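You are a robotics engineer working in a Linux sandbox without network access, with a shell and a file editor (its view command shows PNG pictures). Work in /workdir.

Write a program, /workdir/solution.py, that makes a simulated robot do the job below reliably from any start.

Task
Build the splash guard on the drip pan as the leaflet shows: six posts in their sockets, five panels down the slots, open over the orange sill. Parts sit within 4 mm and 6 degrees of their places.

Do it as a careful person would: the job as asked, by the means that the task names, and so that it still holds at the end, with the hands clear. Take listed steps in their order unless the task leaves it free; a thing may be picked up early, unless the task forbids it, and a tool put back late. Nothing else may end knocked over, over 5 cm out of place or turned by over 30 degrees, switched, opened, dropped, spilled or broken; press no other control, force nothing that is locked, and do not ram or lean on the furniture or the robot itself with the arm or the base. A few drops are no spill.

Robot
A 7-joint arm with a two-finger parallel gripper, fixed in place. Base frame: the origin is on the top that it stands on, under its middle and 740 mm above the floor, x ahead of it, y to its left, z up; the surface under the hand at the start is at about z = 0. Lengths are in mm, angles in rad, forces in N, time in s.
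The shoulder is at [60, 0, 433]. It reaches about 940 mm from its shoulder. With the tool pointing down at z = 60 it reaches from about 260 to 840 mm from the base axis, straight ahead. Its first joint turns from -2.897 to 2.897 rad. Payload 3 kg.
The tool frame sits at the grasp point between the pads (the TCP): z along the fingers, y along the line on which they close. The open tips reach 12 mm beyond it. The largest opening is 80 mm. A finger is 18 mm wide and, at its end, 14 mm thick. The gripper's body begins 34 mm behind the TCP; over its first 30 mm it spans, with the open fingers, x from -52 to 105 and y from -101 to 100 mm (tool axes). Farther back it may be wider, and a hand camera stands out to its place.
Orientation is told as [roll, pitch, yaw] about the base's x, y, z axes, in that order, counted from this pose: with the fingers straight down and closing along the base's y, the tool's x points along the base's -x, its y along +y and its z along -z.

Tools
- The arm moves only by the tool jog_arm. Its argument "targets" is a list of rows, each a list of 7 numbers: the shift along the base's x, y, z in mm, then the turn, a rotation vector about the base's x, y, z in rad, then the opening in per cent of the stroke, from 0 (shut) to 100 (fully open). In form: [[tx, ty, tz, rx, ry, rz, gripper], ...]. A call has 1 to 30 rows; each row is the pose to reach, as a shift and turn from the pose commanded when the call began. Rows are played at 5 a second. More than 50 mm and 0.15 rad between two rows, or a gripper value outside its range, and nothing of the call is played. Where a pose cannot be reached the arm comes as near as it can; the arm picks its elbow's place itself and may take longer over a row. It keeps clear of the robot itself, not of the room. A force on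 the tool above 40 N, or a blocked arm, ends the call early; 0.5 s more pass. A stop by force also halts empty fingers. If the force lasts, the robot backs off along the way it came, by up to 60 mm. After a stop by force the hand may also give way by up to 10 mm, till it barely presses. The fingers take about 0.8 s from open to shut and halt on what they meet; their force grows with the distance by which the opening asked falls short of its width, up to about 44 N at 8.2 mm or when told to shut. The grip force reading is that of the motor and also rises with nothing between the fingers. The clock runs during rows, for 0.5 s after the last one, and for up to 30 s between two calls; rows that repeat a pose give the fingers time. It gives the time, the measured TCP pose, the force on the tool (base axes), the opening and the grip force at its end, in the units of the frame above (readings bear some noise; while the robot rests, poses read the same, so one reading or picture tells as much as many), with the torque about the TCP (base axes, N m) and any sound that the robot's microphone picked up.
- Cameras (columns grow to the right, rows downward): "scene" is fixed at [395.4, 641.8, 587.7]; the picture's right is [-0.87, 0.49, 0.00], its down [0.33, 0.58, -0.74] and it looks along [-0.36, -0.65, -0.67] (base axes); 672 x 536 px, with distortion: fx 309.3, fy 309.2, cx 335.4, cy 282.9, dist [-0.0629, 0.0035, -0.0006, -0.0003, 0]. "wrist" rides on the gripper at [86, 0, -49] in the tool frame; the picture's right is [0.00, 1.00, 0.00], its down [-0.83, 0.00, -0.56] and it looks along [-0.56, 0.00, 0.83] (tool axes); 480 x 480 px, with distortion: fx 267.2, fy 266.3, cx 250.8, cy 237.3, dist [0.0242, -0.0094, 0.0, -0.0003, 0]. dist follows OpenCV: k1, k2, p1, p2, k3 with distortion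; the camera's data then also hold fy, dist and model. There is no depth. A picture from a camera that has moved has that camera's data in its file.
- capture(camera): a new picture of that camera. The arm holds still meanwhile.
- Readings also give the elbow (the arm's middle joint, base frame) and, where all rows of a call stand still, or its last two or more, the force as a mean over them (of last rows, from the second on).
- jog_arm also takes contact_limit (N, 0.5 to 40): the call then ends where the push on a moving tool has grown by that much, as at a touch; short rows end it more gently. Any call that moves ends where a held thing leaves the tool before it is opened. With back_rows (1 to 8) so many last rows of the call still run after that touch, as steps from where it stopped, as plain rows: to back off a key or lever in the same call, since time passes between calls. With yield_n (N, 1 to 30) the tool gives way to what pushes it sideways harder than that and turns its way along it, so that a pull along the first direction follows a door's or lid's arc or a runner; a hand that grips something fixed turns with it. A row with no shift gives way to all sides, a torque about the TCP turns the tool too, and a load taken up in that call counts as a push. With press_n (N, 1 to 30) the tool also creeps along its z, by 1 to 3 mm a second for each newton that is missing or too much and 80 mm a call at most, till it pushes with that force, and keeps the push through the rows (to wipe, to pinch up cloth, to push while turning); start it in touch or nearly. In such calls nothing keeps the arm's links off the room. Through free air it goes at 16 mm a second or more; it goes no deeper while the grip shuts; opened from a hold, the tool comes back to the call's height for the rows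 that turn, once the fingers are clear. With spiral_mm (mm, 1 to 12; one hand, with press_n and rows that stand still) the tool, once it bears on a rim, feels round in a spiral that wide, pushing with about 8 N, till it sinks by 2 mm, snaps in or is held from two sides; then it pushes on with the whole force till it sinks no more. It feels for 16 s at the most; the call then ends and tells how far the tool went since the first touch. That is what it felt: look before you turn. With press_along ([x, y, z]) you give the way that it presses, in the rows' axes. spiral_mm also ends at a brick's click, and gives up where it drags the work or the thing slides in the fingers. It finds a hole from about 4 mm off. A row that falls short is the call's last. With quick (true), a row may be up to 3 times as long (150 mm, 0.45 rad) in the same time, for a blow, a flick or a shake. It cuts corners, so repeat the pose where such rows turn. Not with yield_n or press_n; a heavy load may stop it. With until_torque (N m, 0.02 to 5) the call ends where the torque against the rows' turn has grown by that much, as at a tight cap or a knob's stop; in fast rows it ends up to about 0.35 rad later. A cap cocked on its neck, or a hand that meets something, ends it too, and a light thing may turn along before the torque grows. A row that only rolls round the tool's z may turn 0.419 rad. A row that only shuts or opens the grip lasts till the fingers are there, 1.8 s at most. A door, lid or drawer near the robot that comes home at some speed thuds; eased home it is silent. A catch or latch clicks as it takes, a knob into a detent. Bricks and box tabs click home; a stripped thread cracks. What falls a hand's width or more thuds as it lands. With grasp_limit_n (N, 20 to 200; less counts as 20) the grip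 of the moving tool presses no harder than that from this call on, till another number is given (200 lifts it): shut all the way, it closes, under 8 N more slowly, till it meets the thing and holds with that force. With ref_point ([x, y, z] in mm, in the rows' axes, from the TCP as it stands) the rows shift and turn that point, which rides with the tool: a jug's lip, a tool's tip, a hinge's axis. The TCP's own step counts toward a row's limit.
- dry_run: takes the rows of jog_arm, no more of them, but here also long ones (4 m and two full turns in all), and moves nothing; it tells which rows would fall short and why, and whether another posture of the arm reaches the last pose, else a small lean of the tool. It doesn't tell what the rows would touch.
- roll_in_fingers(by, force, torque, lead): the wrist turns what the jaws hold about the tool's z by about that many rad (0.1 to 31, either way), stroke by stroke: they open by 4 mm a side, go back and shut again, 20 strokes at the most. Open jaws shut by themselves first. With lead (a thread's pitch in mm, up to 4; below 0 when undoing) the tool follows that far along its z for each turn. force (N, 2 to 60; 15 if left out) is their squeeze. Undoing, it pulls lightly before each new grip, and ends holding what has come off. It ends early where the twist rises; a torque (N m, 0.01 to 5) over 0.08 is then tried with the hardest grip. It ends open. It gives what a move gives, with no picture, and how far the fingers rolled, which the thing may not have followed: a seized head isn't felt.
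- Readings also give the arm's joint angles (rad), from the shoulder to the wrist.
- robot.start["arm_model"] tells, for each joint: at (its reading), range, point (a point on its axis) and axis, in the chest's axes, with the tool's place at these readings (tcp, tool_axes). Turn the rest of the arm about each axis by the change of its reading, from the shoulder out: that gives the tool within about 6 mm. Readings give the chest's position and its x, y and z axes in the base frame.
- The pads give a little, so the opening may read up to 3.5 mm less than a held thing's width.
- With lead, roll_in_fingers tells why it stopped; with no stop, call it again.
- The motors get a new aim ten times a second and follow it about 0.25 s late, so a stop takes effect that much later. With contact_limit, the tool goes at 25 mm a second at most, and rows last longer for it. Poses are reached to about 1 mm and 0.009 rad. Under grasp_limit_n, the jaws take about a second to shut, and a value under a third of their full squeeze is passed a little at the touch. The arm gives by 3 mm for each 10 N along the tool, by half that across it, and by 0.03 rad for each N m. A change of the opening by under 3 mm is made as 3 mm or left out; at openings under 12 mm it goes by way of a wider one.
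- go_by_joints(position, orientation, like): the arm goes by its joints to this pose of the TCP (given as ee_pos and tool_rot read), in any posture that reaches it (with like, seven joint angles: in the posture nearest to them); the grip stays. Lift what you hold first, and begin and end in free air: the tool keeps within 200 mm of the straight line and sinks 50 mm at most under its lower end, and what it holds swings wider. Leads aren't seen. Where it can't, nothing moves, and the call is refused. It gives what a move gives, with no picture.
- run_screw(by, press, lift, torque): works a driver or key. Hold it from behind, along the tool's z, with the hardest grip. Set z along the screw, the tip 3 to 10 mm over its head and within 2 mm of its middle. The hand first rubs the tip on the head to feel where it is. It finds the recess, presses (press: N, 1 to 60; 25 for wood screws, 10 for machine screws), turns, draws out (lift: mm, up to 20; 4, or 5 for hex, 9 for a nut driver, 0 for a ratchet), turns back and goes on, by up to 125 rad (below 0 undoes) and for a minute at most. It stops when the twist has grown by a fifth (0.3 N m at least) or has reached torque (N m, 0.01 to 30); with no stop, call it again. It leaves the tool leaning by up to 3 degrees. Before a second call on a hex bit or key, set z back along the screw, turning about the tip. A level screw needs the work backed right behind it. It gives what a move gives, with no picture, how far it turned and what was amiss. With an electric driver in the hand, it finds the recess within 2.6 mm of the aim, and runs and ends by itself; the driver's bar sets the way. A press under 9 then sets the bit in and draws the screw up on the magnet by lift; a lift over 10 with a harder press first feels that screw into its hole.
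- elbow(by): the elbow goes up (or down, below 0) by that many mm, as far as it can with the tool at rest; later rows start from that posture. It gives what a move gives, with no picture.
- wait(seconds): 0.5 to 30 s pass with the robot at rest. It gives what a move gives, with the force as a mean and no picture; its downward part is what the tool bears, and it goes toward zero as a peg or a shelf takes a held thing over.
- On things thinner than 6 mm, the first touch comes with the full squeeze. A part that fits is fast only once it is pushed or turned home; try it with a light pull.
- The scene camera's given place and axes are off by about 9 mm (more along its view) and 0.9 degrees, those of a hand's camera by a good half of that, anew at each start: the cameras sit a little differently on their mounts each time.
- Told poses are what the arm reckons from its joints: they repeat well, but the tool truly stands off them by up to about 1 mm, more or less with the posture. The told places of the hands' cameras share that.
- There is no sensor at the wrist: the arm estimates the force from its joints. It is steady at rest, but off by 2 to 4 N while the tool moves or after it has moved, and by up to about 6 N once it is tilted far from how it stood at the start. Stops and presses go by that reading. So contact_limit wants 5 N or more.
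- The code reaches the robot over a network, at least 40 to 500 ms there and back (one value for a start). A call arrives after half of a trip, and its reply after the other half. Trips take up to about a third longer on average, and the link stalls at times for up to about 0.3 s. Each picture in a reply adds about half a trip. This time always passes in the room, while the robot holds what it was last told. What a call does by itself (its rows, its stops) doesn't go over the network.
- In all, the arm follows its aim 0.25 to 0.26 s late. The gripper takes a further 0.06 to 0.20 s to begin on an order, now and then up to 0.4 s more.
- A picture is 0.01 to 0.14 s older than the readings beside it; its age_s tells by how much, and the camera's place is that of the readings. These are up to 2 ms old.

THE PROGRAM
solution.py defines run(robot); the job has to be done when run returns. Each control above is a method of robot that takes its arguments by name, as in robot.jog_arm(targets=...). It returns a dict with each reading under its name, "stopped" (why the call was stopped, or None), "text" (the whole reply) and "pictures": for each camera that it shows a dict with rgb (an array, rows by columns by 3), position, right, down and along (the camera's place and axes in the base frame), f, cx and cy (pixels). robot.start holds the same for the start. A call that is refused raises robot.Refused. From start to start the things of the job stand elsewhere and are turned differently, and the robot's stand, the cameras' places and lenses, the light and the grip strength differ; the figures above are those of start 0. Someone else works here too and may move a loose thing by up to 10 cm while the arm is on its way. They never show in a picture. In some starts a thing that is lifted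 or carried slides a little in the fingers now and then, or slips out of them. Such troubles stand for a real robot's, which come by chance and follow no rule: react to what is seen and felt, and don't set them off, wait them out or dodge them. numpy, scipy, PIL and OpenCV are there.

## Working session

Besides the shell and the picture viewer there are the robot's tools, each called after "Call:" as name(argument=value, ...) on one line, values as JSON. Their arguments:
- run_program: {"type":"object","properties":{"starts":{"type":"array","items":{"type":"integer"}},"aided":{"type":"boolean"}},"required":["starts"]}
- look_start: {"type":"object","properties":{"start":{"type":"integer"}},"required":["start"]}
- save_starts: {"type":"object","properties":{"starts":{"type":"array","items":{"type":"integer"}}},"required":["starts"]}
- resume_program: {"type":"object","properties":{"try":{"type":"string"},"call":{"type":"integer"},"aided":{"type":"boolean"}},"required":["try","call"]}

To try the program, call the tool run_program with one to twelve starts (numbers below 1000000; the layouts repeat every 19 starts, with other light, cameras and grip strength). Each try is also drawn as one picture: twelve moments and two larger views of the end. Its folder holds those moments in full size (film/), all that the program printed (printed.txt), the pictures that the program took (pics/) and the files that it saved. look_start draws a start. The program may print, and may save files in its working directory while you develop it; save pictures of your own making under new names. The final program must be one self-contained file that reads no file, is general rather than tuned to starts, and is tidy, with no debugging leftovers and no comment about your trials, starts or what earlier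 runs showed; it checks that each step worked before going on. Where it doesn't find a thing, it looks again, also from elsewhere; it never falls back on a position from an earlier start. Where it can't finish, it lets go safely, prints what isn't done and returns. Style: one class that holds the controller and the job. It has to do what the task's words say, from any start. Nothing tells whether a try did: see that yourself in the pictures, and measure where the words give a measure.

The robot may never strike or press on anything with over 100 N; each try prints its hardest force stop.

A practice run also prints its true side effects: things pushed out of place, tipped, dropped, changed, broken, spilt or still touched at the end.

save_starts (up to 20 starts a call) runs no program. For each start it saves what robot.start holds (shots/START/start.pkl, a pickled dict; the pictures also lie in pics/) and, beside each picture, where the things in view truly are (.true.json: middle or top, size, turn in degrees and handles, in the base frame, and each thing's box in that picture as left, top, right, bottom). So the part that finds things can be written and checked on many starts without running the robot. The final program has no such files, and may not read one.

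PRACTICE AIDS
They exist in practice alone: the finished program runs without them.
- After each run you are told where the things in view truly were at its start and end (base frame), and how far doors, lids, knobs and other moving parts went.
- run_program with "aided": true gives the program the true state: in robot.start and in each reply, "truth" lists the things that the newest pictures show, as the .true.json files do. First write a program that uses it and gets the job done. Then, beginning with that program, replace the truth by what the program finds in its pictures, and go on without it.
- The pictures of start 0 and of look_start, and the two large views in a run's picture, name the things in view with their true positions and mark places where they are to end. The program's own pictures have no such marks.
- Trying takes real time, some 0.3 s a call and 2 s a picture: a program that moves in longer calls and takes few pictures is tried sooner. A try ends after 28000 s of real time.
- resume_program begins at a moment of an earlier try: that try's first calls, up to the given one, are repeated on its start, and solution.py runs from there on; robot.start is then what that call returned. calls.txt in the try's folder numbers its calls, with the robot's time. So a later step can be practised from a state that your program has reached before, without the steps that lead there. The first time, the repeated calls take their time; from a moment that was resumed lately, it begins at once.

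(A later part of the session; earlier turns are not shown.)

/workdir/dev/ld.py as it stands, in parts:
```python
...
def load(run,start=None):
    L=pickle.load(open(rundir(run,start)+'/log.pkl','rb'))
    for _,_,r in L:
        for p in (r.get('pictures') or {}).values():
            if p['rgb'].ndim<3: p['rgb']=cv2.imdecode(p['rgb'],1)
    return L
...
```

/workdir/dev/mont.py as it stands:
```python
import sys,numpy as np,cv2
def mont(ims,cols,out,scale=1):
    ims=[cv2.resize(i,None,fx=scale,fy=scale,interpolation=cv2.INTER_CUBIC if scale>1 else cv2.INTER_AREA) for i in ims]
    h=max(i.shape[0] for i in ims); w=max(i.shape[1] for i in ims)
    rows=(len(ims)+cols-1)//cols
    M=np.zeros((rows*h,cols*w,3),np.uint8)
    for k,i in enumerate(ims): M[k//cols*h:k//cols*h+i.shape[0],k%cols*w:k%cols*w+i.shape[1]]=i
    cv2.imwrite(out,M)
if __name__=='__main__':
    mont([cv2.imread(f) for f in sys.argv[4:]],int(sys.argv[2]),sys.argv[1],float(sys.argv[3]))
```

```bash
cd /workdir && cat src/44_recovery.py src/25_kinds.py
```

```text
    # ------------------------------------------------------------ recovering a part that has fallen

    def find_fallen(self, kind):
        """The lying frame of a part that is neither in the stock nor in a seat."""
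        taken = np.array([(frame @ kind.lying)[:3, 3] for frame in self.standing_parts(kind)] + [-1000 * UP])

        def is_free(frames):
            places = frames[:, :3, 3]
            local = apply(inverse(self.board), places)
            lowest = places[:, 2] - np.abs(frames[:, 2, :3]) @ kind.extent - kind.thickness / 2
            return ((np.linalg.norm((places[:, None] - taken) * (1, 1, 0.4), axis=2).min(1) > 26) & (lowest > -6)
                    & (box_distance(local, WORKPLACE[3:4] + [(0, 20, 0), (0, 0, 200)]) > 0))

        store = apply(self.board, np.mean(kind.store, 0))
        around = [apply(self.board, (x, y, 0)) for y in (-150, 120) for x in (-480, -180, 180, 480)]
        for place in [store if self.lost_at is None else self.lost_at, store, self.pan[:3, 3]] + around:
            yaws = (np.arange(12) + self.random.random()) * np.pi / 6
            views = list(self.views_of(np.r_[place[:2], 20], 300, 130, yaws))
            lying, mark = search_fallen(views, kind, place, 220, is_free, self.random) if len(views) > 1 else (None, 0.0)
            for turned in (0.0, np.pi / 12):
                if mark > 0.4:
                    close = list(self.views_of(lying[:3, 3], 210, 110, yaws + turned))
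                    lying, mark = search_fallen(close + views[:3 - len(close)], kind, lying[:3, 3], 70, is_free, self.random)
                    if mark > 0.6:
                        return lying
        raise Setback(f"a {kind.name} is not to be found")

    def room_round(self, points):
        """How far the points keep from everything tall, as seen from above."""
        return np.linalg.norm((points[:, None] - self.obstacles())[..., :2], axis=2).min()

    def spare_spots(self):
        """Ways to lay a post on the board beside the holder, with level and free ground round it."""
        spots = [self.board @ upright((x, y, BOARD_Z), yaw) for x, y in SPARE_SPOTS for yaw in np.arange(12) * np.pi / 6]
        areas = [plan_grid(spot, 60, 25, 10).reshape(-1, 3) for spot in spots]
        return [spot @ pose(POST_RADIUS * UP) @ inverse(POST_LYING) for spot, area in zip(spots, areas)
                if (self.ground_under(area) == BOARD_Z).all() and self.room_round(area) > 25]

    def stand_up(self, lying):
        """Returns a lying post to the holder. If it lies aslant or ill for that, it is first laid beside the holder."""
        kind, opening = self.posts, 36.0
        ground = self.ground_under(apply(lying, [(-30, 0, 0), (45, 0, 0)]))
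        is_flat = abs(lying[2, 0]) < 0.25 and ground[0] == ground[1] and abs(lying[2, 3] - POST_RADIUS - ground[0]) < 5
        if is_flat:
            lying = upright(np.r_[lying[:2, 3], ground[0] + POST_RADIUS], yaw_of(lying))
        part = lying @ inverse(POST_LYING)
        styles = list(product((37, 20, 0, -20), [(np.pi, -0.31), (np.pi, -0.14), (0, 0.66), (np.pi, 0), (0, 0), (0, 0.35),
                                                 (0, -0.31), (np.pi, 0.35), (np.pi, 0.55)]))
        grasps = [POST_LYING @ hand_pose((offset, 0, 3 + 5 * abs(tilt)), yaw, tilt) for offset, (yaw, tilt) in styles]
        paths = [self.lift_path(kind, part, grasp) for grasp in grasps]
        costs = self.crowding([path[0] for path in paths], opening=opening) + [abs(offset - 20) / 40 for offset, _ in styles]
        costs[[self.ground_room(path[0], finger_ends(opening)) < 0 for path in paths]] = np.inf
        standing = [self.board @ upright(HOLDER_AT + (*hole, HOLDER_TOP_Z), yaw)
                    for hole in HOLDER_GRID for yaw in np.arange(12) * np.pi / 6]
        onward = np.full(len(grasps), np.inf)
        for k in np.flatnonzero(np.isfinite(self.path_costs(paths, costs))):
            if is_flat and grasps[k][2, 2] < 0.01 and np.isfinite(onward).sum() < 3:
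                ends = [self.lift_path(kind, frame, grasps[k]) for frame in standing]
                onward[k] = self.path_costs(ends, self.crowding([end[0] for end in ends])).min()
        self.misses.append(lying[:3, 3])
        choice = self.travel_to_best(paths, costs + np.minimum(onward, 100))
        self.opening = opening
        self.glide(paths[choice][1])
        self.lower(paths[choice][0][2, 3])
        self.grip(kind, part)
        self.glide(paths[choice][1], paths[choice][-1])
        self.set_down(standing if np.isfinite(onward[choice]) else self.spare_spots())
        kind.stock = None

    def resting(self, lying, load=(0, 0, 0)):
        """The frame in which the ground bears a panel that lies at this place and is pressed down at that point."""
        heights = self.ground_under(apply(lying, PANEL_FACE)) + PANEL_THICK / 2
        slope_x, slope_y, height = linprog(load + UP, -PANEL_FACE - UP, -heights, bounds=(None, None)).x
        return upright(np.r_[lying[:2, 3], height], yaw_of(lying)) @ pose(rotation=turn(np.arctan([slope_y, -slope_x, 0])))

    def settled(self, lying):
        """The frame in which a panel was seen, corrected by how the ground there can bear it."""
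        rests = [self.resting(shifted(lying, shift)) for shift in [0 * UP, *5 * heading(np.arange(8) * np.pi / 4)]]
        best = min(rests, key=lambda rest: np.dot(gap(rest, lying), (1, 80)))
        return shifted(best, (lying - best)[:3, 3] * (1, 1, 0)) if np.dot(gap(best, lying), (1, 80)) < 14 else lying

    def pinch_plans(self, lying):
        """Ways to pinch a lying panel: for each its poses, as a function of roll, push and depth, a path and a cost.

        It costs more if the panel lies aslant, and more again if it may rock or tip as it is pushed.
        """
        def tipping(frame, load):
            return np.linalg.norm(self.resting(frame, load)[:3, 2] - lying[:3, 2])

        part, plans = lying @ inverse(PANEL_LYING), []
        rocking = max(tipping(lying, 0.45 * load) for load in PRESS_POINTS[1:])
        for half in HALVES:
            edge = lying @ half @ pose((0, -PANEL_HEIGHT / 2, PANEL_THICK / 2))
            unrest = 60 * np.linalg.norm(lying[:2, 2]) + 40 * rocking + 15 * self.misses_at(lying)
            unrest += 100 * max(tipping(shifted(lying, push * edge[:3, 1]), half[:3, 1] * reach) for push, reach in ((8, 38), (22, 0)))
            for yaw, tilt in product((0, np.pi), (0, 0.2, -0.2)):
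                hand = hand_pose((0, STROKE / 2, FINGER_END * math.cos(tilt) - 9 * abs(tilt)), yaw, tilt)

                def poses(roll, push, depth, edge=edge, hand=hand):
                    return shifted(edge @ pose(-depth * UP, turn([roll, 0, 0])) @ hand, push * edge[:3, 1] * (1, 1, 0))

                start, end = poses(PINCH_ROLL, -6, 1), poses(0, 16, 3)
                room, spare = (min(self.ground_room(tool, finger_ends(STROKE, margin)) for tool in (start, end)) for margin in (0, 5))
                cost = self.crowding([start, end], opening=STROKE).max() + 10 * abs(tilt) + 1.5 * np.clip(7 - spare, 0, 10)
                path = self.lift_path(self.panels, part, inverse(part) @ start)
                plans.append((poses, [end] + path, cost + unrest if room > -2 else np.inf))
        ways, paths, costs = zip(*plans)
        return ways, paths, np.array(costs)

    def slides_freely(self, lying, load, end):
        """Whether a lying panel, pressed down at that point, gets to the end without running into anything."""
        distance, angle = gap(*(upright(frame[:3, 3], yaw_of(frame)) for frame in (lying, end)))
        room = min(self.room_round(apply(lying, PANEL_FACE)) - 2, 6)
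        frames = [between(lying, end, share) for share in np.linspace(0, 1, 2 + int((distance + 70 * angle) / 8))]
        for here, there in zip(frames, frames[1:]):
            resting = self.resting(here, load)
            before = apply(resting, 1.06 * PANEL_FACE)
            after = apply(there @ inverse(here), before)
            is_blocked = (self.ground_under(after) > np.maximum(before[:, 2] + 4, self.ground_under(before))).any()
            if is_blocked or self.room_round(apply(there, PANEL_FACE)) < room or (angle > 0.1 and resting[2, 2] < 0.999):
                return False
        return True

    def drag_plans(self, lying, load, end):
        """Paths on which the fingertips slide a lying panel along, their costs, and the opening: wide if it is to turn."""
        spin = np.angle(np.exp(1j * (yaw_of(end) - yaw_of(lying))))
        opening, yaws = (60.0, (3, 9)) if abs(spin) > 0.1 else (0.0, range(12))
        first, last = (apply(self.resting(frame, load), load) + UP * (FINGER_END + 2) for frame in (lying, end))
        part, paths, costs = lying @ inverse(PANEL_LYING), [], []
        for tilt, yaw in product((0.0, 0.35, 0.7), yaw_of(lying) + np.array(yaws) * np.pi / 6):
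            start, stop = hand_pose(first, yaw, tilt), hand_pose(last, yaw + spin, tilt)
            trail = [between(stop, start, share) for share in (0.0, 0.33, 0.67)]
            paths.append(trail + self.lift_path(self.panels, part, inverse(part) @ start))
            costs.append(self.crowding(trail + [start], opening=opening).max() + 6 * tilt)
        return paths, costs, opening

    def rack_rests(self):
        """Frames in which a panel lies squarely across both rails, with room for the fingers between them."""
        return [self.board @ pose(RACK_AT + (0, y, GROUND[-1, 1, 2] + PANEL_THICK / 2)) @ half
                for y in (-40, -10, 20, 50) for half in HALVES]

    def better_place(self, lying):
        """Where to press on a lying panel and where to slide it so that it is easier to pinch; None if it lies best as it is."""
        best, least = None, self.path_costs(*self.pinch_plans(lying)[1:]).min()
        if least < 10:
            return None
        loads = [load for load in PRESS_POINTS if self.path_costs(*self.drag_plans(lying, load, lying)[:2]).min() < 60]
        shifts = (10 + 190 * self.random.random((400, 1)) ** 2) * heading(self.random.uniform(0, 2 * np.pi, 400))
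        spins = self.random.uniform(-1.6, 1.6, 400) * (self.random.random(400) < 0.6) * (lying[2, 2] > 0.999)
        ends = [self.resting(upright(lying[:3, 3] + shift, yaw_of(lying) + spin)) for shift, spin in zip(shifts, spins)]
        ends += [rest for rest in self.rack_rests() if rest[:3, 0] @ lying[:3, 0] > 0]
        plans = [self.pinch_plans(end)[1:] for end in ends]
        efforts = [5 + np.dot(gap(lying, end), (1 / 30, 1)) for end in ends]
        guesses = np.add(efforts, [3 + costs.min() + max(340 - self.reach_to(end), 0) / 5 for (_, costs), end in zip(plans, ends)])
        for k in np.argsort(guesses):
            free = [load for load in loads if guesses[k] < least and self.slides_freely(lying, load, ends[k])]
            cost = efforts[k] + self.path_costs(*plans[k]).min() if free else np.inf
            for load in free:
                if cost < least and self.path_costs(*self.drag_plans(lying, load, ends[k])[:2]).min() < 60:
                    best, least = (load, ends[k]), cost
        return best

    def drag(self, lying, load, end):
        """Slides a lying panel along under the fingertips."""
        paths, costs, opening = self.drag_plans(lying, load, end)
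        stop, _, _, start, above, *_, top = paths[self.travel_to_best(paths, costs)]
        self.opening = opening
        self.glide(above)
        self.lower(start[2, 3] - 12, 6)
        self.bear_down(shifted(stop, UP * (self.aim - stop)[2, 3]))
        self.lost_at = end[:3, 3]
        self.glide(shifted(self.aim, 30 * UP), shifted(self.aim, (top - start)[:3, 3]))

    def pinch(self, lying):
        """Takes a lying panel by its long edges: one finger pushes it on till the other drops past its far edge."""
        ways, paths, costs = self.pinch_plans(lying)
        choice = self.travel_to_best(paths, costs)
        poses = ways[choice]
        self.misses.append(lying[:3, 3])
        self.opening = STROKE
        self.glide(shifted(poses(PINCH_ROLL, -6, 0), 14 * UP))
        self.jog(poses(PINCH_ROLL, -6, 5), step=2, contact_limit=6)
        depth = (poses(PINCH_ROLL, -6, 0) - self.tool)[:3, 3] @ lying[:3, 2]
        if depth < -2:
            raise Setback("the finger does not get beside the panel")
        levelling = [poses(PINCH_ROLL * (1 - share), 5 + 4 * share, depth + 1.7 * share) for share in np.linspace(0, 1, 8)]
        self.jog(poses(PINCH_ROLL, -6, depth), *levelling, step=3)
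        self.jog(poses(0, 16, depth + 3.2), step=1)
        if self.force[2] > 18:
            raise Setback("the other finger does not get beside the panel")
        depth += 3.2 + np.clip(self.ground_room(self.aim, finger_ends(STROKE)) - 4, 0, 5)
        self.jog(poses(0, 16, depth), step=1, contact_limit=15)
        self.grip(self.pinched, lying @ inverse(PANEL_LYING), poses(0, 0, max(depth - 1.5, PANEL_THICK)))
        self.glide(shifted(self.aim, 30 * UP), paths[choice][-1])
        if depth < 9:
            self.deepen()
        self.sight_held(self.look())

    def deepen(self):
        """Rests a panel that is pinched by the very fingertips on the rails, and slides the fingers farther past it."""
        shifts = self.rest_at([rest @ inverse(PANEL_LYING) for rest in self.rack_rests()])
        part = self.tool @ self.held.frame
        self.set_opening(STROKE)
        self.jog(shifted(self.aim, -9 * UP), step=1, contact_limit=25)
        self.grip(self.pinched, part)
        self.glide(*(shifted(self.aim, shift) for shift in shifts))

    def level_cost(self, number):
        """What it costs to bring a pinched panel into that seat, with the hand lying level beside the guard."""
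        kind, held = self.pinched, inverse(PANEL_LYING @ hand_pose((0, 0, FINGER_TIP), 0.0))
        plans = [self.seat_path(kind, self.seat(kind, number) @ turned, held) for turned in kind.turns]
        return self.path_costs(*zip(*plans)).min() + max(350 - self.reach_to(self.seat(kind, number)), 0) / 20

    def reseat(self, lying):
        """Brings a lying panel into the empty seat that suits a level hand best."""
        kind = self.pinched
        cost, number = min((self.level_cost(number), number) for number in self.empty_seats(kind))
        if not np.isfinite(cost):
            raise OutOfReach("no empty seat leaves room for a level hand")
        for view in self.views_of_seat(self.seat(kind, number)):
            self.track_pan(view, self.seat(kind, number))
            break
        self.pinch(lying)
        self.install(number)

    def recover(self, kind):
        """Finds a part that has fallen and takes the next step towards its seat."""
        kind.stock = []
        lying = self.find_fallen(kind)
        self.lost_at = lying[:3, 3]
        if kind is self.posts:
            self.stand_up(lying)
        elif lying[2, 2] < 0.75:
            part = max((lying @ half @ inverse(PANEL_LYING) for half in HALVES), key=lambda frame: frame[2, 3])
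            kind.stock = [part]
            self.fetch(kind, part, self.seat(*self.next_seat()))
        else:
            lying = self.settled(lying)
            slide = self.better_place(lying)
            self.drag(lying, *slide) if slide else self.reseat(lying)

def locate_disc(view, frame, half):
    """The frame of the empty socket that shows within half of the given one, or None."""
    grid = plan_grid(frame, half + 16, half + 16, 1.0)
    for spot in peaks(disc_scores(view, grid, 1.0)[16:-16, 16:-16], 1, 0.35, 1):
        disc, borne = fit_edges(view, view.gray, disc_samples([0]) - outline(SOCKET_PLACES[0], 0, 0),
                                pose(grid[16:-16, 16:-16][spot], frame[:3, :3]), (2, 2, 0.01, 1e-4, 1e-4, 1e-4), (2.5, 1.5), 3)
        if borne.mean() > 0.7:
            return disc
    return None


def locate_post(view, frame, half):
    """The frame of the post whose top shows within half of the given one, or None."""
    for top, _ in spot_post_tops(view, frame[:3, 3], half, 1):
        top, share = fit_post_top(view, top)
        if share > 0.5:
            return min((top @ third for third in THIRDS), key=lambda turned: gap(turned, frame)[1])
    return None


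def locate_panel(view, frame, half):
    """The frame of the panel whose top edge shows within half of the given one's line, or None."""
    for top, mark in spot_panel_tops(view, frame, 1, half, 1):
        top, share = fit_panel_top(view, top)
        if share > 0.5 and mark > 0.5:
            return shifted(top, top[:3, 0] * ((frame[:3, 3] - top[:3, 3]) @ top[:3, 0]))
    return None


# ---------------------------------------------------------------- the kinds of part
# turns: the part's symmetries. grasps: tool frames in the part's frame. points, corners: its upper body and its ends.
# entry: how deep it goes into its seat. drops: from how high it may be let go. hover, step_back, step_aside: from
# where the seat is sighted. slack: how it may slide in the fingers. store: the box round its full stock.
# stock: the frames of the parts that stand ready, or None till they are looked for. placed: the filled seats.

def post_kind():
    styles = [(yaw, tilt) for tilt in np.radians([0, 12, -12, 22, -22, 32, 42]) for yaw in (np.pi / 3, 0.0)]
    ring = POST_RADIUS * heading(np.arange(8) * np.pi / 4)
    return Record(name="post", turns=THIRDS, thickness=2 * POST_RADIUS, opening=44.0, entry=POST_FOOT,
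                  seats=[socket @ pose(UP * POST_BODY) for socket in SOCKETS],
                  grasps=[third @ hand_pose(-12 * UP, yaw, tilt) for yaw, tilt in styles for third in THIRDS],
                  grasp_costs=np.repeat([6 * abs(tilt) + 2 * (tilt < 0) + 0.5 * (yaw == 0) for yaw, tilt in styles], 3),
                  points=np.vstack([ring - depth * UP for depth in (0, 20, 40, 60, 80)]),
                  corners=np.array([0 * UP, -2 * POST_HALF * UP]),
                  drops=(0.0,), hover=62.0, step_back=30.0, step_aside=0.0,
                  dithers=[(0, 0), (0, 0), (1.5, 0), (-0.8, 1.3), (-0.8, -1.3)], press_at=(0, 0),
                  locate=locate_post, silhouette=post_silhouette, contrast=0.5, slack=(4, 0.5, 4, 0.004, 0.07, 0.003),
                  lying=POST_LYING, is_round=True, extent=(45, 0, 0), rim=POST_RIM, channel="is_blue", rim_contrast=0.6,
                  store=[(-382, -62, 0), (-228, 52, HOLDER_TOP_Z)], stock=None, placed=set())


def panel_kind():
    styles = [(0, 0), (12, 0), (-18, 0), (34, 0), (-34, 0), (18, 15), (34, 15), (18, 30), (34, 30), (34, 42),
              (52, 32), (52, 44), (59, 45), (54, 55)]
    middles = (SOCKET_PLACES[:-1] + SOCKET_PLACES[1:]) / 2
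    return Record(name="panel", turns=HALVES, thickness=PANEL_THICK, opening=26.0, entry=POST_BODY,
                  seats=[upright(middle + UP * PANEL_HEIGHT, (k + 2) * np.pi / 3) for k, middle in enumerate(middles)],
                  grasps=[half @ hand_pose((offset, 0, -6 if offset > 55 else -9), 0.0, math.radians(tilt))
                          for offset, tilt in styles for half in HALVES],
                  grasp_costs=np.repeat([abs(offset) / 12 + tilt / 10 for offset, tilt in styles], 2),
                  points=np.array([(x, 0, -z) for x in np.linspace(-0.5, 0.5, 11) * PANEL_LENGTH for z in (0, 20, 40, 60)]),
                  corners=np.array([(end * PANEL_LENGTH / 2, 0, -z) for end in (-1, 1) for z in (0, PANEL_HEIGHT)]),
                  drops=(0.0, 10.0, 20.0, 30.0), hover=107.0, step_back=0.0, step_aside=40.0,
                  dithers=[(0, 0), (0, 0), (2, 0), (-2, 0), (0, 2), (0, -2), (4, 0), (-4, 0)], press_at=(0, 35, -35, 0),
                  locate=locate_panel, silhouette=panel_silhouette, contrast=0.15, slack=(4, 0.5, 4, 0.004, 0.07, 0.003),
                  lying=PANEL_LYING, is_round=False, extent=(PANEL_LENGTH / 2, PANEL_HEIGHT / 2, 0), rim=PANEL_RIM,
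                  channel="pale", rim_contrast=0.12,
                  store=[(237, -120, 0), (363, 112, RACK_TOP_Z)], stock=None, placed=set())


def pinched_kind(panels):
    """A panel that is held across its long edges, with the fingers pointing at its face."""
    upside_down = pose(-PANEL_HEIGHT * UP, turn([np.pi, 0, 0]))
    return Record(**{**vars(panels), "turns": HALVES + [half @ upside_down for half in HALVES],
                     "thickness": PANEL_HEIGHT - 1, "drops": (44.0, 52.0, 60.0, 68.0), "step_aside": 0.0,
                     "silhouette": face_silhouette, "slack": (4, 0.5, 2, 0.03, 0.06, 0.01)})
```

```bash
cd /workdir; ls dev; cat dev/mk.py dev/br.sh dev/both.py dev/ld.py
```

```text
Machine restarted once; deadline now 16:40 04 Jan
ba.py
ba0.py
base.py
both.py
br.sh
build.sh
cam.py
e1.py
e2.py
e3.py
e4.py
e5.py
e6.py
e7.py
ed.py
footer.py
h4.py
heldpics.py
inject.py
job1.py
kin.py
ld.py
mk.py
mk_fset.py
mont.py
off.py
old_21_held.py
ov.py
p1.py
p2.py
refs.py
replay.py
room.py
sim.py
slides.py
t1.py
t_drag.py
t_elbow.py
t_fallen.py
t_fmark.py
t_fs.py
t_held.py
t_held2.py
t_plan.py
t_reseat.py
tri.py
xbase.py
"""python3 dev/mk.py [RUN START CALL] [drops=[('panel',n_placed,height,dx,dy),..]] [stop=N installs] [extra=file] -> dev solution.py"""
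import sys,re
exec(open('/workdir/dev/ld.py').read())
a=[x for x in sys.argv[1:] if '=' not in x]; o=dict(x.split('=',1) for x in sys.argv[1:] if '=' in x)
src=''.join(open(f).read() for f in sorted(glob.glob('/workdir/src/*.py')))
t=f"\n\nDROPS={o.get('drops','[]')}\nSTOP={o.get('stop',99)}\n"
if a:
    run,st,call=map(int,a); L=load(run,st); T={}
    for _,_,r in L[:call+1]:
        for x in r.get('truth') or []: T[x['name']]=x
    B,P=T['splash guard kit board'],T['hexagonal drip pan']; pl={'post':[],'panel':[]}
    for l in open(rundir(run,st)+'/printed.txt'):
        m=re.match(r'install@(\d+) == (\w+) (\d)',l)
        if m and int(m[1])<=call: pl[m[2]].append(int(m[3]))
    t+=f"RESUME=({(*B['centre'][:2],B['yaw'])},{(*P['centre'][:2],P['yaw'])},{mount_of(run,st).tolist()},{pl['post']},{pl['panel']})\n"
else: t+="RESUME=None\n"
print(t.strip())
open('/workdir/solution.py','w').write(src+t+open('/workdir/dev/xbase.py').read()+open('/workdir/dev/inject.py').read()+(open(o['extra']).read() if 'extra' in o else '')+open('/workdir/dev/footer.py').read())
import ast; ast.parse(open('/workdir/solution.py').read())
# brief of a run: only the unusual lines
for d in "$@"; do echo "=== $d"; grep -v -e '^  #' -e '^\s*$' runs/$d/printed.txt | python3 -c "
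import sys,re
for l in sys.stdin:
    l=l.rstrip()
    if l.startswith('fit_held'):
        v=[float(x) for x in re.findall(r'-?\d+\.\d+',l)]
        if max(map(abs,v[:6]))<2.5 and v[6]>0.42: continue
    if l.startswith('sight_corners') and 'none' not in l and max(abs(float(x)) for x in re.findall(r'-?\d+\.\d+',l))<4: continue
    if l.startswith('locate_') and 'NONE' not in l and max(abs(float(x)) for x in re.findall(r'-?\d+\.\d+',l))<2.5: continue
    if l.startswith('insert') and 'proud' in l and abs(float(l.split()[-1]))<2.5: continue
    if l.startswith('install'): print(l.split('@')[1].split()[0]+l.split()[2][1],end=' '); continue
    if l.startswith(('mount','cpu','find_pan','inspect')): continue
    if l.startswith('survey'): print(l.split()[0],l.count('[')-1,end='; '); continue
    print(l[:130])
"; done
exec(open('/workdir/dev/off.py').read())
sys.path.insert(0,'/workdir/dev')
from mont import mont
exec(open('/workdir/dev/ld.py').read().split("np.set_printoptions")[1].split('\n',1)[1])
import pickle,sys,glob
sys.path.insert(0,'/workdir/dev')
from mont import mont
exec(''.join(open(f).read() for f in sorted(glob.glob('/workdir/src/[12]*.py'))))
np.set_printoptions(suppress=True,precision=2,linewidth=200)
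def tool_of(r): return pose(r["ee_pos"], Rotation.from_euler("xyz", r["tool_rot"]).as_matrix() @ DOWNWARD)
def rundir(run,start=None): return glob.glob(f'/workdir/runs/{int(run):03d}_start{"*" if start is None else start}')[0]
def load(run,start=None):
    L=pickle.load(open(rundir(run,start)+'/log.pkl','rb'))
    for _,_,r in L:
        for p in (r.get('pictures') or {}).values():
            if p['rgb'].ndim<3: p['rgb']=cv2.imdecode(p['rgb'],1)
    return L
def mount_of(run,start=None):
    l=[l for l in open(rundir(run,start)+'/printed.txt') if l.startswith('mount')][0]
    return np.array(eval(l[l.index('['):l.index(']')+1]))
def shots(L):
    out={}; last=L[0][2]
    for n,(name,kw,r) in enumerate(L):
        if 'ee_pos' in r: last=r
        if name=='capture': out[n]=(r['pictures'][kw['camera']],tool_of(last),last['gripper_width'],r.get('truth'))
    return out
def bgr(pic,g=1.3): return np.clip(pic['rgb'][:,:,::-1].astype(float)*g,0,255).astype(np.uint8).copy()

def mnt(L): return inverse(tool_of(L[0][2]))@camera_frame(L[0][2]['pictures']['wrist'])
def calib(run,start):
    """mount error and pan by the present fit_mount, on the run's first four wrist views after the start"""
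    L=load(run,start); S=shots(L); l=[l for l in open(rundir(run,start)+'/printed.txt') if l.startswith('mount')][0]
    w=l[l.index(']')+1:].replace('[','').replace(']','').split(); pan=upright([float(x) for x in w[:3]],np.radians(float(w[3])))
    n0=[n for n in S if n+6 in S and n+2 in S and n+4 in S and abs(L[n-1][2]['joint angles'][0]-L[n+5][2]['joint angles'][0])<0.3][0]
    return fit_mount([make_view(S[n][0],mnt(L)) for n in range(n0,n0+7,2)],pan)
```

```bash
cd /workdir && ls runs | tail -30; cat dev/off.py; cat dev/footer.py; grep -v REFUSED runs/046_start59/printed.txt | grep -v '^  #' | head -60
```

```text
027_start46
027_start48
027_start50
027_start90
028_start6
029_start31
030_start36
031_start21
032_start34
033_start21
034_start21
035_start33
035_start43
035_start44
035_start59
036_start59
037_start43
038_start33
039_start38
039_start49
039_start55
040_start38
040_start49
040_start55
041_start49
042_start49
043_start38
044_start59
045_start59
046_start59
"""offline planner harness"""
import pickle,sys,glob,json,os
os.environ['OMP_NUM_THREADS']='1'; os.environ['OPENBLAS_NUM_THREADS']='1'
exec(''.join(open(f).read() for f in sorted(glob.glob('/workdir/src/[1234]*.py'))))
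np.set_printoptions(suppress=True,precision=2,linewidth=200)
def truth(s):
    T={}
    cur=None
    for l in open('/workdir/truth.txt'):
        if l.startswith('=='): cur=int(l.split()[1]); continue
        if cur!=s: continue
        name=l[:l.index('[')].strip(); p=eval(l[l.index('['):l.index(']')+1]); yaw=float(l.split(']')[-1].split()[0])
        T.setdefault(name,[]).append((np.array(p),np.radians(yaw)))
    return T
def builder(s):
    st=pickle.load(open(f'/workdir/shots/{s}/start.pkl','rb'))
    b=GuardBuilder(Record(start=st)); T=truth(s)
    p,y=T.get('rd kit board',[(np.array([433,-315,0.]),np.pi) if s==4 else (np.array([529,83,0.]),np.radians(-135))])[0]; b.board=upright(p*(1,1,0),y)
    b.board_doubt=0.
    p,yp=T['nal drip pan'][0]; b.pan=upright(np.r_[p[:2],34],yp+np.radians(300))
    posts=[b.board@upright((x,yy,111),np.radians(25*(3*j+i))) for j,yy in enumerate((-50,40)) for i,x in enumerate((-370,-305,-240))]
    panels=[b.board@pose((300,yy,88)) for yy in range(-100,93,48)]
    return b,posts,panels


import pickle as _pk, time as _tm, traceback as _tb
class _Spy:
    def __init__(s, robot):
        s._r = robot; s.start = robot.start; s.Refused = robot.Refused; s._log = [('start', {}, dict(robot.start))]; s._n = 0; s._notes = []
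    def __getattr__(s, name):
        def f(**kw):
            try: r = getattr(s._r, name)(**kw)
            except s.Refused as e:
                print(f'  #REFUSED {name} {np.round(kw.get("like",[]),2)} {e}'); raise
            s._n += 1; s._log.append((name, kw, dict(r)))
            if 'ee_pos' in r:
                x = ''
                if name == 'go_by_joints': x = f" dq={np.abs(np.array(kw['like'])-r['joint angles']).max():.2f}"
                odd = [l for l in r['text'].split('\n') if any(w in l for w in ('leant', 'sound', 'heard', 'short', 'slid', 'left'))]
                print(f"  #{s._n} {name[:3]} t={r['time']} p={r['ee_pos']} F={r['wrist_force']} w={r['gripper_width']} q={np.round(r['joint angles'],2).tolist()}{x} {(r['stopped'] or '')[:60]}")
                if name == 'elbow': print('ELBOW', s._n, kw)
                if odd: print('ODD', s._n, odd)
            else:
                print(f"  #{s._n} {name} {r['text'] if name!='capture' else kw}")
                if r.get('would fall short'): print('DRY', s._n, r['text'][:150])
            return r
        return f
def _trace(spy):
    G = GuardBuilder
    def wrap(owner, name, say):
        get, put = (globals().get, globals().__setitem__) if owner is None else (lambda n: getattr(owner, n, None), lambda n, v: setattr(owner, n, v))
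        old = get(name)
        if old is None: return
        def new(*a, **k):
            before = {x: getattr(a[0], x) for x in ('pan', 'board')} if owner else None
            r = old(*a, **k)
            try:
                t = say(r, before, *a, **k)
                if t: print(f'{name}@{spy._n}', t)
            except Exception: print(_tb.format_exc())
            return r
        put(name, new)
    r1 = lambda x: np.round(np.asarray(x, float), 1).tolist()
    def rel(a, b):
        d = inverse(a) @ b; return f'{r1(d[:3,3])} {r1(np.degrees(turn_vector(d[:3,:3])))}'
    def held(r, _, view, kind, h):
        spy._notes.append(('held', spy._n, h, r[0])); low = np.array([0, 0, -90.])
        return f'top {r1(r[0][:3,3]-h[:3,3])} low {r1(apply(r[0],low)-apply(h,low))} share {r[1]:.2f} tilt {np.degrees(np.arctan2(h[0,2],-h[2,2])):.0f} x {h[0,3]:.0f}'
    def loc(r, _, view, frame, half):
        if __import__('sys')._getframe(2).f_code.co_name in ('fetch', 'install'): return 'NONE' if r is None else rel(frame, r)
    wrap(None, 'fit_held', held)
    wrap(None, 'locate_post', loc); wrap(None, 'locate_panel', loc)
    wrap(G, 'calibrate', lambda r, b, s: print('mount', s.mount_error.round(4).tolist(), s.pan[:3,3].round(2), np.degrees(yaw_of(s.pan))))
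    wrap(G, 'sight_corners', lambda r, b, s, *a: ' '.join(f'{k}:{r1((p-apply(s.pan,SOCKET_PLACES[k]))[:2])}' for k, p in r.items()) or 'none')
    wrap(G, 'find_pan', lambda r, b, s, *a: rel(b['pan'], s.pan))
    for n in ('survey_holder', 'survey_rack'): wrap(G, n, lambda r, b, s, *a: str([r1((inverse(s.board) @ f)[:2,3]) for f in r]))
    wrap(G, 'lower', lambda r, b, s, *a: f'press {r-OVERSHOOT:.1f}' if a[1:]==(14,) else ''); wrap(G, 'insert', lambda r, b, s, *a: 'OUT' if r is None else f'proud {r:.1f}'); wrap(G, 'put_back', lambda *a: 'done'); wrap(G, 'inspect', lambda r, b, s: f'{s.posts.placed} {s.panels.placed}')
    def done(r, b, s, number):
        return f'== {"panel" if s.panels.placed else "post"} {number}'
    def truth(name):
        T = [x for _, _, r in spy._log[-12:] for x in r.get('truth') or [] if name in x['name'] and 3 < x['tilt'] < 177]
        return T and (T[-1]['centre'], T[-1]['tilt'], T[-1]['yaw'])
    wrap(None, 'search_fallen', lambda r, b, views, kind, *a: f"n={len(views)} {r[0] is not None and (r1(r[0][:3,3]), r1(np.degrees(Rotation.from_matrix(r[0][:3,:3]).as_euler('xyz'))))} mark {r[1]:.2f} truth {truth(kind.name)}")
    for n in ('pinch', 'stand_up', 'drag', 'set_down', 'deepen'): wrap(G, n, lambda r, b, s, *a: f'w={s.width}')
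    wrap(G, 'install', done)
_run = run
def run(robot):
    np.set_printoptions(suppress=True, precision=3, linewidth=200)
    spy = _Spy(robot); _trace(spy); t = _tm.process_time()
    try: _run(spy)
    except Exception: print(_tb.format_exc())
    finally:
        for i, (_n, _k, _r) in enumerate(spy._log):
            for _p in (_r.get('pictures') or {}).values() if i else ():
                _p['rgb'] = cv2.imencode('.jpg', _p['rgb'], [cv2.IMWRITE_JPEG_QUALITY, 98, cv2.IMWRITE_JPEG_SAMPLING_FACTOR, cv2.IMWRITE_JPEG_SAMPLING_FACTOR_444])[1]
        _pk.dump(spy._log, open('log.pkl', 'wb')); _pk.dump(spy._notes, open('notes.pkl', 'wb'))
    print('cpu', round(_tm.process_time() - t)); print(' ' * 3000)
find_pan@4 [-1.3, -0.1, 0.0] [0.0, 0.0, -0.3]
inspect@4 {0, 1, 2, 3, 4, 5} {0, 1, 2, 4}
survey_rack@8 [[299.8, -99.8]]
locate_panel@15 [-0.0, -0.3, 0.0] [-0.0, 0.0, -0.1]
ODD 22 ['heard: thud']
Setback: DEV DROP.
find_pan@30 [-0.3, 0.1, 0.0] [0.0, 0.0, -0.0]
inspect@30 {0, 1, 2, 3, 4, 5} {0, 1, 2, 4}
survey_rack@34 []
search_fallen@44 n=3 ([281.1, -512.0, 3.5], [-0.4, -0.1, -136.6]) mark 0.94 truth ([282.0, -512.0, 2.0], 90, -137.0)
search_fallen@50 n=3 ([281.4, -512.1, 2.2], [0.2, 0.6, -136.8]) mark 0.95 truth ([282.0, -512.0, 2.0], 90, -137.0)
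sight_corners@55 3:[-1.5, -1.9] 4:[-1.2, -1.7]
Setback: the panel is not in the fingers.
ELBOW 66 {'by': -26.025832054659986}
find_pan@72 [-1.9, 0.4, 0.0] [0.0, 0.0, 0.1]
inspect@72 {0, 1, 2, 3, 4, 5} {0, 1, 2, 4}
survey_rack@77 []
search_fallen@86 n=3 ([319.0, -552.1, 2.7], [-0.9, 0.5, 43.3]) mark 0.94 truth ([319.0, -552.0, 2.0], 90, -137.0)
search_fallen@92 n=3 ([319.2, -552.3, 2.6], [-2.3, -0.6, -136.9]) mark 0.95 truth ([319.0, -552.0, 2.0], 90, -137.0)
Setback: the force on the tool passed its limit at 40 N (the readings are from after the stop); the commanded pose is now the measured one.
ELBOW 94 {'by': -21.140243742780854}
find_pan@99 [-0.2, -0.1, 0.0] [0.0, 0.0, -0.1]
inspect@99 {0, 1, 2, 3, 4, 5} {0, 1, 2, 4}
survey_rack@104 []
ODD 106 ['the wrist leant on something, up to 61 N']
Setback: the arm was blocked; the commanded pose is now the measured one.
ODD 108 ['the wrist leant on something, up to 30 N']
Setback: the arm was blocked; the commanded pose is now the measured one.
ODD 110 ['the wrist leant on something, up to 27 N']
Setback: the arm was blocked; the commanded pose is now the measured one.
ODD 112 ['the wrist leant on something, up to 23 N']
Setback: the arm was blocked (hand on something outside); the commanded pose is now the measured one.
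ODD 113 ['the wrist leant on something, up to 23 N']
find_pan@119 [0.7, 0.4, 0.0] [0.0, 0.0, 0.2]
inspect@119 {0, 1, 2, 3, 4, 5} {0, 1, 2, 4}
survey_rack@121 []
search_fallen@133 n=3 ([318.7, -552.1, 2.8], [-0.2, -0.1, -136.4]) mark 0.94 truth ([319.0, -552.0, 2.0], 90, -137.0)
search_fallen@139 n=3 ([318.8, -551.9, 2.3], [-3.0, -0.4, 43.3]) mark 0.95 truth ([319.0, -552.0, 2.0], 90, -137.0)
Setback: the force on the tool passed its limit at 40 N (the readings are from after the stop); the commanded pose is now the measured one.
find_pan@147 [-0.5, 0.3, 0.0] [0.0, 0.0, -0.2]
inspect@147 {0, 1, 2, 3, 4, 5} {0, 1, 2, 4}
survey_rack@152 []
search_fallen@158 n=3 ([318.7, -552.3, 3.6], [0.6, 0.3, 42.9]) mark 0.94 truth ([319.0, -552.0, 2.0], 90, -137.0)
Setback: the force on the tool passed its limit at 56 N (the readings are from after the stop); the commanded pose is now the measured one.
find_pan@165 [0.1, -0.8, 0.0] [0.0, 0.0, -0.1]
inspect@165 {0, 1, 2, 3, 4, 5} {0, 1, 2, 4}
survey_rack@169 []
search_fallen@175 n=3 ([318.2, -551.3, 6.6], [-1.5, 0.8, 43.6]) mark 0.92 truth ([319.0, -552.0, 2.0], 90, -137.0)
Setback: the force on the tool passed its limit at 40 N (the readings are from after the stop); the commanded pose is now the measured one.
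find_pan@182 [-0.2, 0.4, 0.0] [0.0, 0.0, 0.1]
inspect@182 {0, 1, 2, 3, 4, 5} {0, 1, 2, 4}
survey_rack@186 []
search_fallen@194 n=2 ([317.9, -552.1, 3.5], [1.4, -0.9, 43.5]) mark 0.94 truth ([319.0, -552.0, 2.0], 90, -137.0)
search_fallen@200 n=3 ([319.1, -552.1, 2.3], [1.0, -0.5, -136.9]) mark 0.95 truth ([319.0, -552.0, 2.0], 90, -137.0)
Setback: the force on the tool passed its limit at 40 N (the readings are from after the stop); the commanded pose is now the measured one.
ELBOW 202 {'by': -14.994572301805078}
find_pan@208 [0.1, -0.2, 0.0] [0.0, 0.0, 0.1]
inspect@208 {0, 1, 2, 3, 4, 5} {0, 1, 2, 4}
survey_rack@212 []
search_fallen@218 n=3 ([318.9, -552.4, 2.4], [-1.1, 0.1, 43.1]) mark 0.94 truth ([319.0, -552.0, 2.0], 90, -137.0)
```

```bash
cd /workdir && cat > /tmp/a.py <<'E'
exec(open('/workdir/dev/both.py').read())
L=load(46,59)
for n,(name,kw,r) in enumerate(L):
    if 95<=n<=125 and name!='capture':
        if name=='go_by_joints':
            print(n,name,np.round(kw['position']),'like',np.round(kw['like'],2),'\n      got',np.round(r['joint angles'],2),np.round(r['ee_pos']),r['stopped'],r['time'])
        else: print(n,name,r.get('joint angles'),r.get('ee_pos'),r.get('stopped'),r.get('time'))
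print(L[106][2]['text'])
E
python3 /tmp/a.py
```

```text
95 jog_arm [-2.189, 0.892, 1.119, 2.051, -1.312, 0.831, -0.614] [317.8, -549.6, 215.1] None 616.9
96 go_by_joints [ 283. -367.  197.] like [-2.38  0.61  1.2   2.48 -0.67  0.74 -0.08] 
      got [-2.36  0.57  1.18  2.49 -0.63  0.71 -0.11] [ 283. -367.  197.] None 619.0
97 go_by_joints [ 143. -171.  181.] like [-2.17 -0.04  0.89  2.94  0.37  0.92  0.47] 
      got [-2.13 -0.04  0.84  2.94  0.37  0.91  0.47] [ 143. -171.  181.] None 621.1
98 go_by_joints [385. -17. 323.] like [-1.   -0.92  1.04  2.84  0.88  1.1   1.39] 
      got [-0.96 -0.88  1.    2.84  0.84  1.06  1.42] [384. -17. 323.] None 623.7
100 go_by_joints [354. -76. 319.] like [-0.75 -0.56  0.35  2.89  0.65  1.01  0.34] 
      got [-0.72 -0.56  0.32  2.89  0.63  1.01  0.36] [354. -77. 319.] None 626.7
101 go_by_joints [ 265. -121.  233.] like [-0.53 -0.24 -0.3   2.94  0.45  0.96 -0.73] 
      got [-0.56 -0.24 -0.27  2.94  0.46  0.96 -0.74] [ 264. -121.  233.] None 629.0
102 go_by_joints [ 218. -212.  286.] like [-0.33 -0.62 -0.77  2.91 -0.34  1.02 -1.73] 
      got [-0.33 -0.62 -0.78  2.91 -0.34  1.02 -1.73] [ 217. -212.  286.] None 631.1
103 go_by_joints [ 189. -284.  269.] like [-0.09 -0.99 -1.28  2.89 -1.14  1.08 -2.72] 
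      got [-0.08 -1.02 -1.29  2.89 -1.16  1.11 -2.71] [ 189. -285.  269.] None 633.2
105 go_by_joints [ -61. -388.  360.] like [-0.66 -0.85 -1.08  2.66 -1.18  1.19 -2.18] 
      got [-0.65 -0.86 -1.08  2.65 -1.18  1.2  -2.18] [ -62. -388.  360.] None 635.8
106 go_by_joints [-231. -371.  515.] like [-1.37 -0.57 -0.56  2.49 -1.28  1.16 -1.38] 
      got [-0.83 -0.74 -0.75  2.52 -1.21  1.22 -1.83] [ -86. -426.  484.] the arm was blocked; the commanded pose is now the measured one 637.4
107 jog_arm [-0.833, -0.738, -0.754, 2.525, -1.208, 1.223, -1.834] [-85.6, -426.3, 483.7] None 638.2
108 go_by_joints [ 179. -258.  641.] like [-1.24 -1.09  0.11  2.49 -0.04  1.35 -0.85] 
      got [-0.86 -0.74 -0.72  2.52 -1.19  1.22 -1.76] [ -82. -427.  495.] the arm was blocked; the commanded pose is now the measured one 642.5
109 jog_arm [-0.857, -0.737, -0.716, 2.52, -1.192, 1.218, -1.765] [-81.5, -426.6, 494.6] None 643.2
110 go_by_joints [  45. -324.  644.] like [-1.32 -1.18 -0.1   2.67 -0.53  0.97 -0.6 ] 
      got [-0.86 -0.74 -0.7   2.52 -1.18  1.23 -1.74] [ -80. -425.  497.] the arm was blocked; the commanded pose is now the measured one 645.2
111 jog_arm [-0.862, -0.738, -0.707, 2.52, -1.185, 1.225, -1.742] [-80.4, -425.4, 496.6] None 646.0
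112 go_by_joints [  27. -272.  223.] like [-0.61 -0.71 -1.3   2.94 -1.05  0.96 -0.89] 
      got [-0.86 -0.73 -0.71  2.52 -1.18  1.22 -1.73] [ -80. -424.  492.] the arm was blocked (hand on something outside); the commanded pose is now the measured one 650.9
113 jog_arm [-0.86, -0.735, -0.714, 2.524, -1.176, 1.22, -1.73] [-80.1, -424.4, 491.7] None 651.6
114 go_by_joints [-130. -341.  301.] like [-0.96 -0.5  -1.03  2.73 -1.16  0.95 -1.62] 
      got [-0.98 -0.49 -1.02  2.73 -1.15  0.93 -1.62] [-130. -341.  300.] None 657.0
115 go_by_joints [-141. -270.  231.] like [-1.02 -0.37 -1.18  2.83 -1.14  0.8  -1.56] 
      got [-1.02 -0.37 -1.18  2.84 -1.15  0.8  -1.56] [-141. -270.  231.] None 658.1
116 go_by_joints [ 258. -156.  202.] like [ 0.17 -0.26 -1.    2.94 -0.19  0.73 -0.54] 
      got [ 0.17 -0.26 -1.    2.94 -0.19  0.73 -0.54] [ 258. -156.  202.] None 661.1
117 go_by_joints [ 224. -134.  185.] like [ 1.04  0.42 -1.48  2.85  0.43  1.    0.6 ] 
      got [ 1.03  0.42 -1.48  2.85  0.43  1.    0.6 ] [ 224. -135.  185.] None 663.4
118 go_by_joints [401. -33. 323.] like [ 1.9   1.1  -1.96  2.76  1.05  1.27  1.75] 
      got [ 1.9   1.12 -1.95  2.76  1.05  1.29  1.74] [401. -32. 323.] None 665.8
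120 go_by_joints [ 189. -284.  269.] like [ 0.91  1.09 -1.83  2.88  1.2   1.17  1.97] 
      got [ 0.91  1.09 -1.83  2.88  1.19  1.17  1.97] [ 189. -284.  269.] None 668.9
122 go_by_joints [  97. -271.  268.] like [ 0.75  0.89 -1.98  2.92  0.91  1.12  1.79] 
      got [ 0.73  0.92 -1.96  2.92  0.93  1.14  1.77] [  97. -272.  268.] None 670.9
123 go_by_joints [  67. -244.  189.] like [ 0.21  0.2  -1.58  2.84  0.08  0.87  0.79] 
      got [ 0.2   0.23 -1.57  2.83  0.12  0.87  0.76] [  67. -244.  190.] None 673.1
124 go_by_joints [  77. -265.  167.] like [-0.5   0.06 -0.88  2.89 -0.49  0.63  0.47] 
      got [-0.5   0.06 -0.87  2.88 -0.48  0.63  0.47] [  77. -265.  166.] None 675.0
125 go_by_joints [ 127. -310.  204.] like [-1.2  -0.11 -0.19  2.94 -1.1   0.38  0.18] 
      got [-1.18 -0.11 -0.21  2.94 -1.1   0.38  0.18] [ 127. -309.  204.] None 676.9
time: 637.4
ee_pos: [-85.6, -426.4, 484.0]
tool_rot: [0.262, 0.613, 0.894]
wrist_force: [-0.9, -0.1, -1.8]
ft_torque: [-0.03, -0.05, -0.05]
gripper_width: 0.0
grip_force: 0.1
joint angles: [-0.833, -0.738, -0.754, 2.525, -1.208, 1.223, -1.833]
elbow: [-95.0, 85.9, 706.9]
the wrist leant on something, up to 61 N
chest position: [0.0, -0.1, 433.1]
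chest axes: [[1.0, 0.0, 0.0], [0.0, 1.0, 0.0], [0.0, 0.0, 1.0]]
stops so far: 2, the hardest at 40 N
stopped: the arm was blocked; the commanded pose is now the measured one
```

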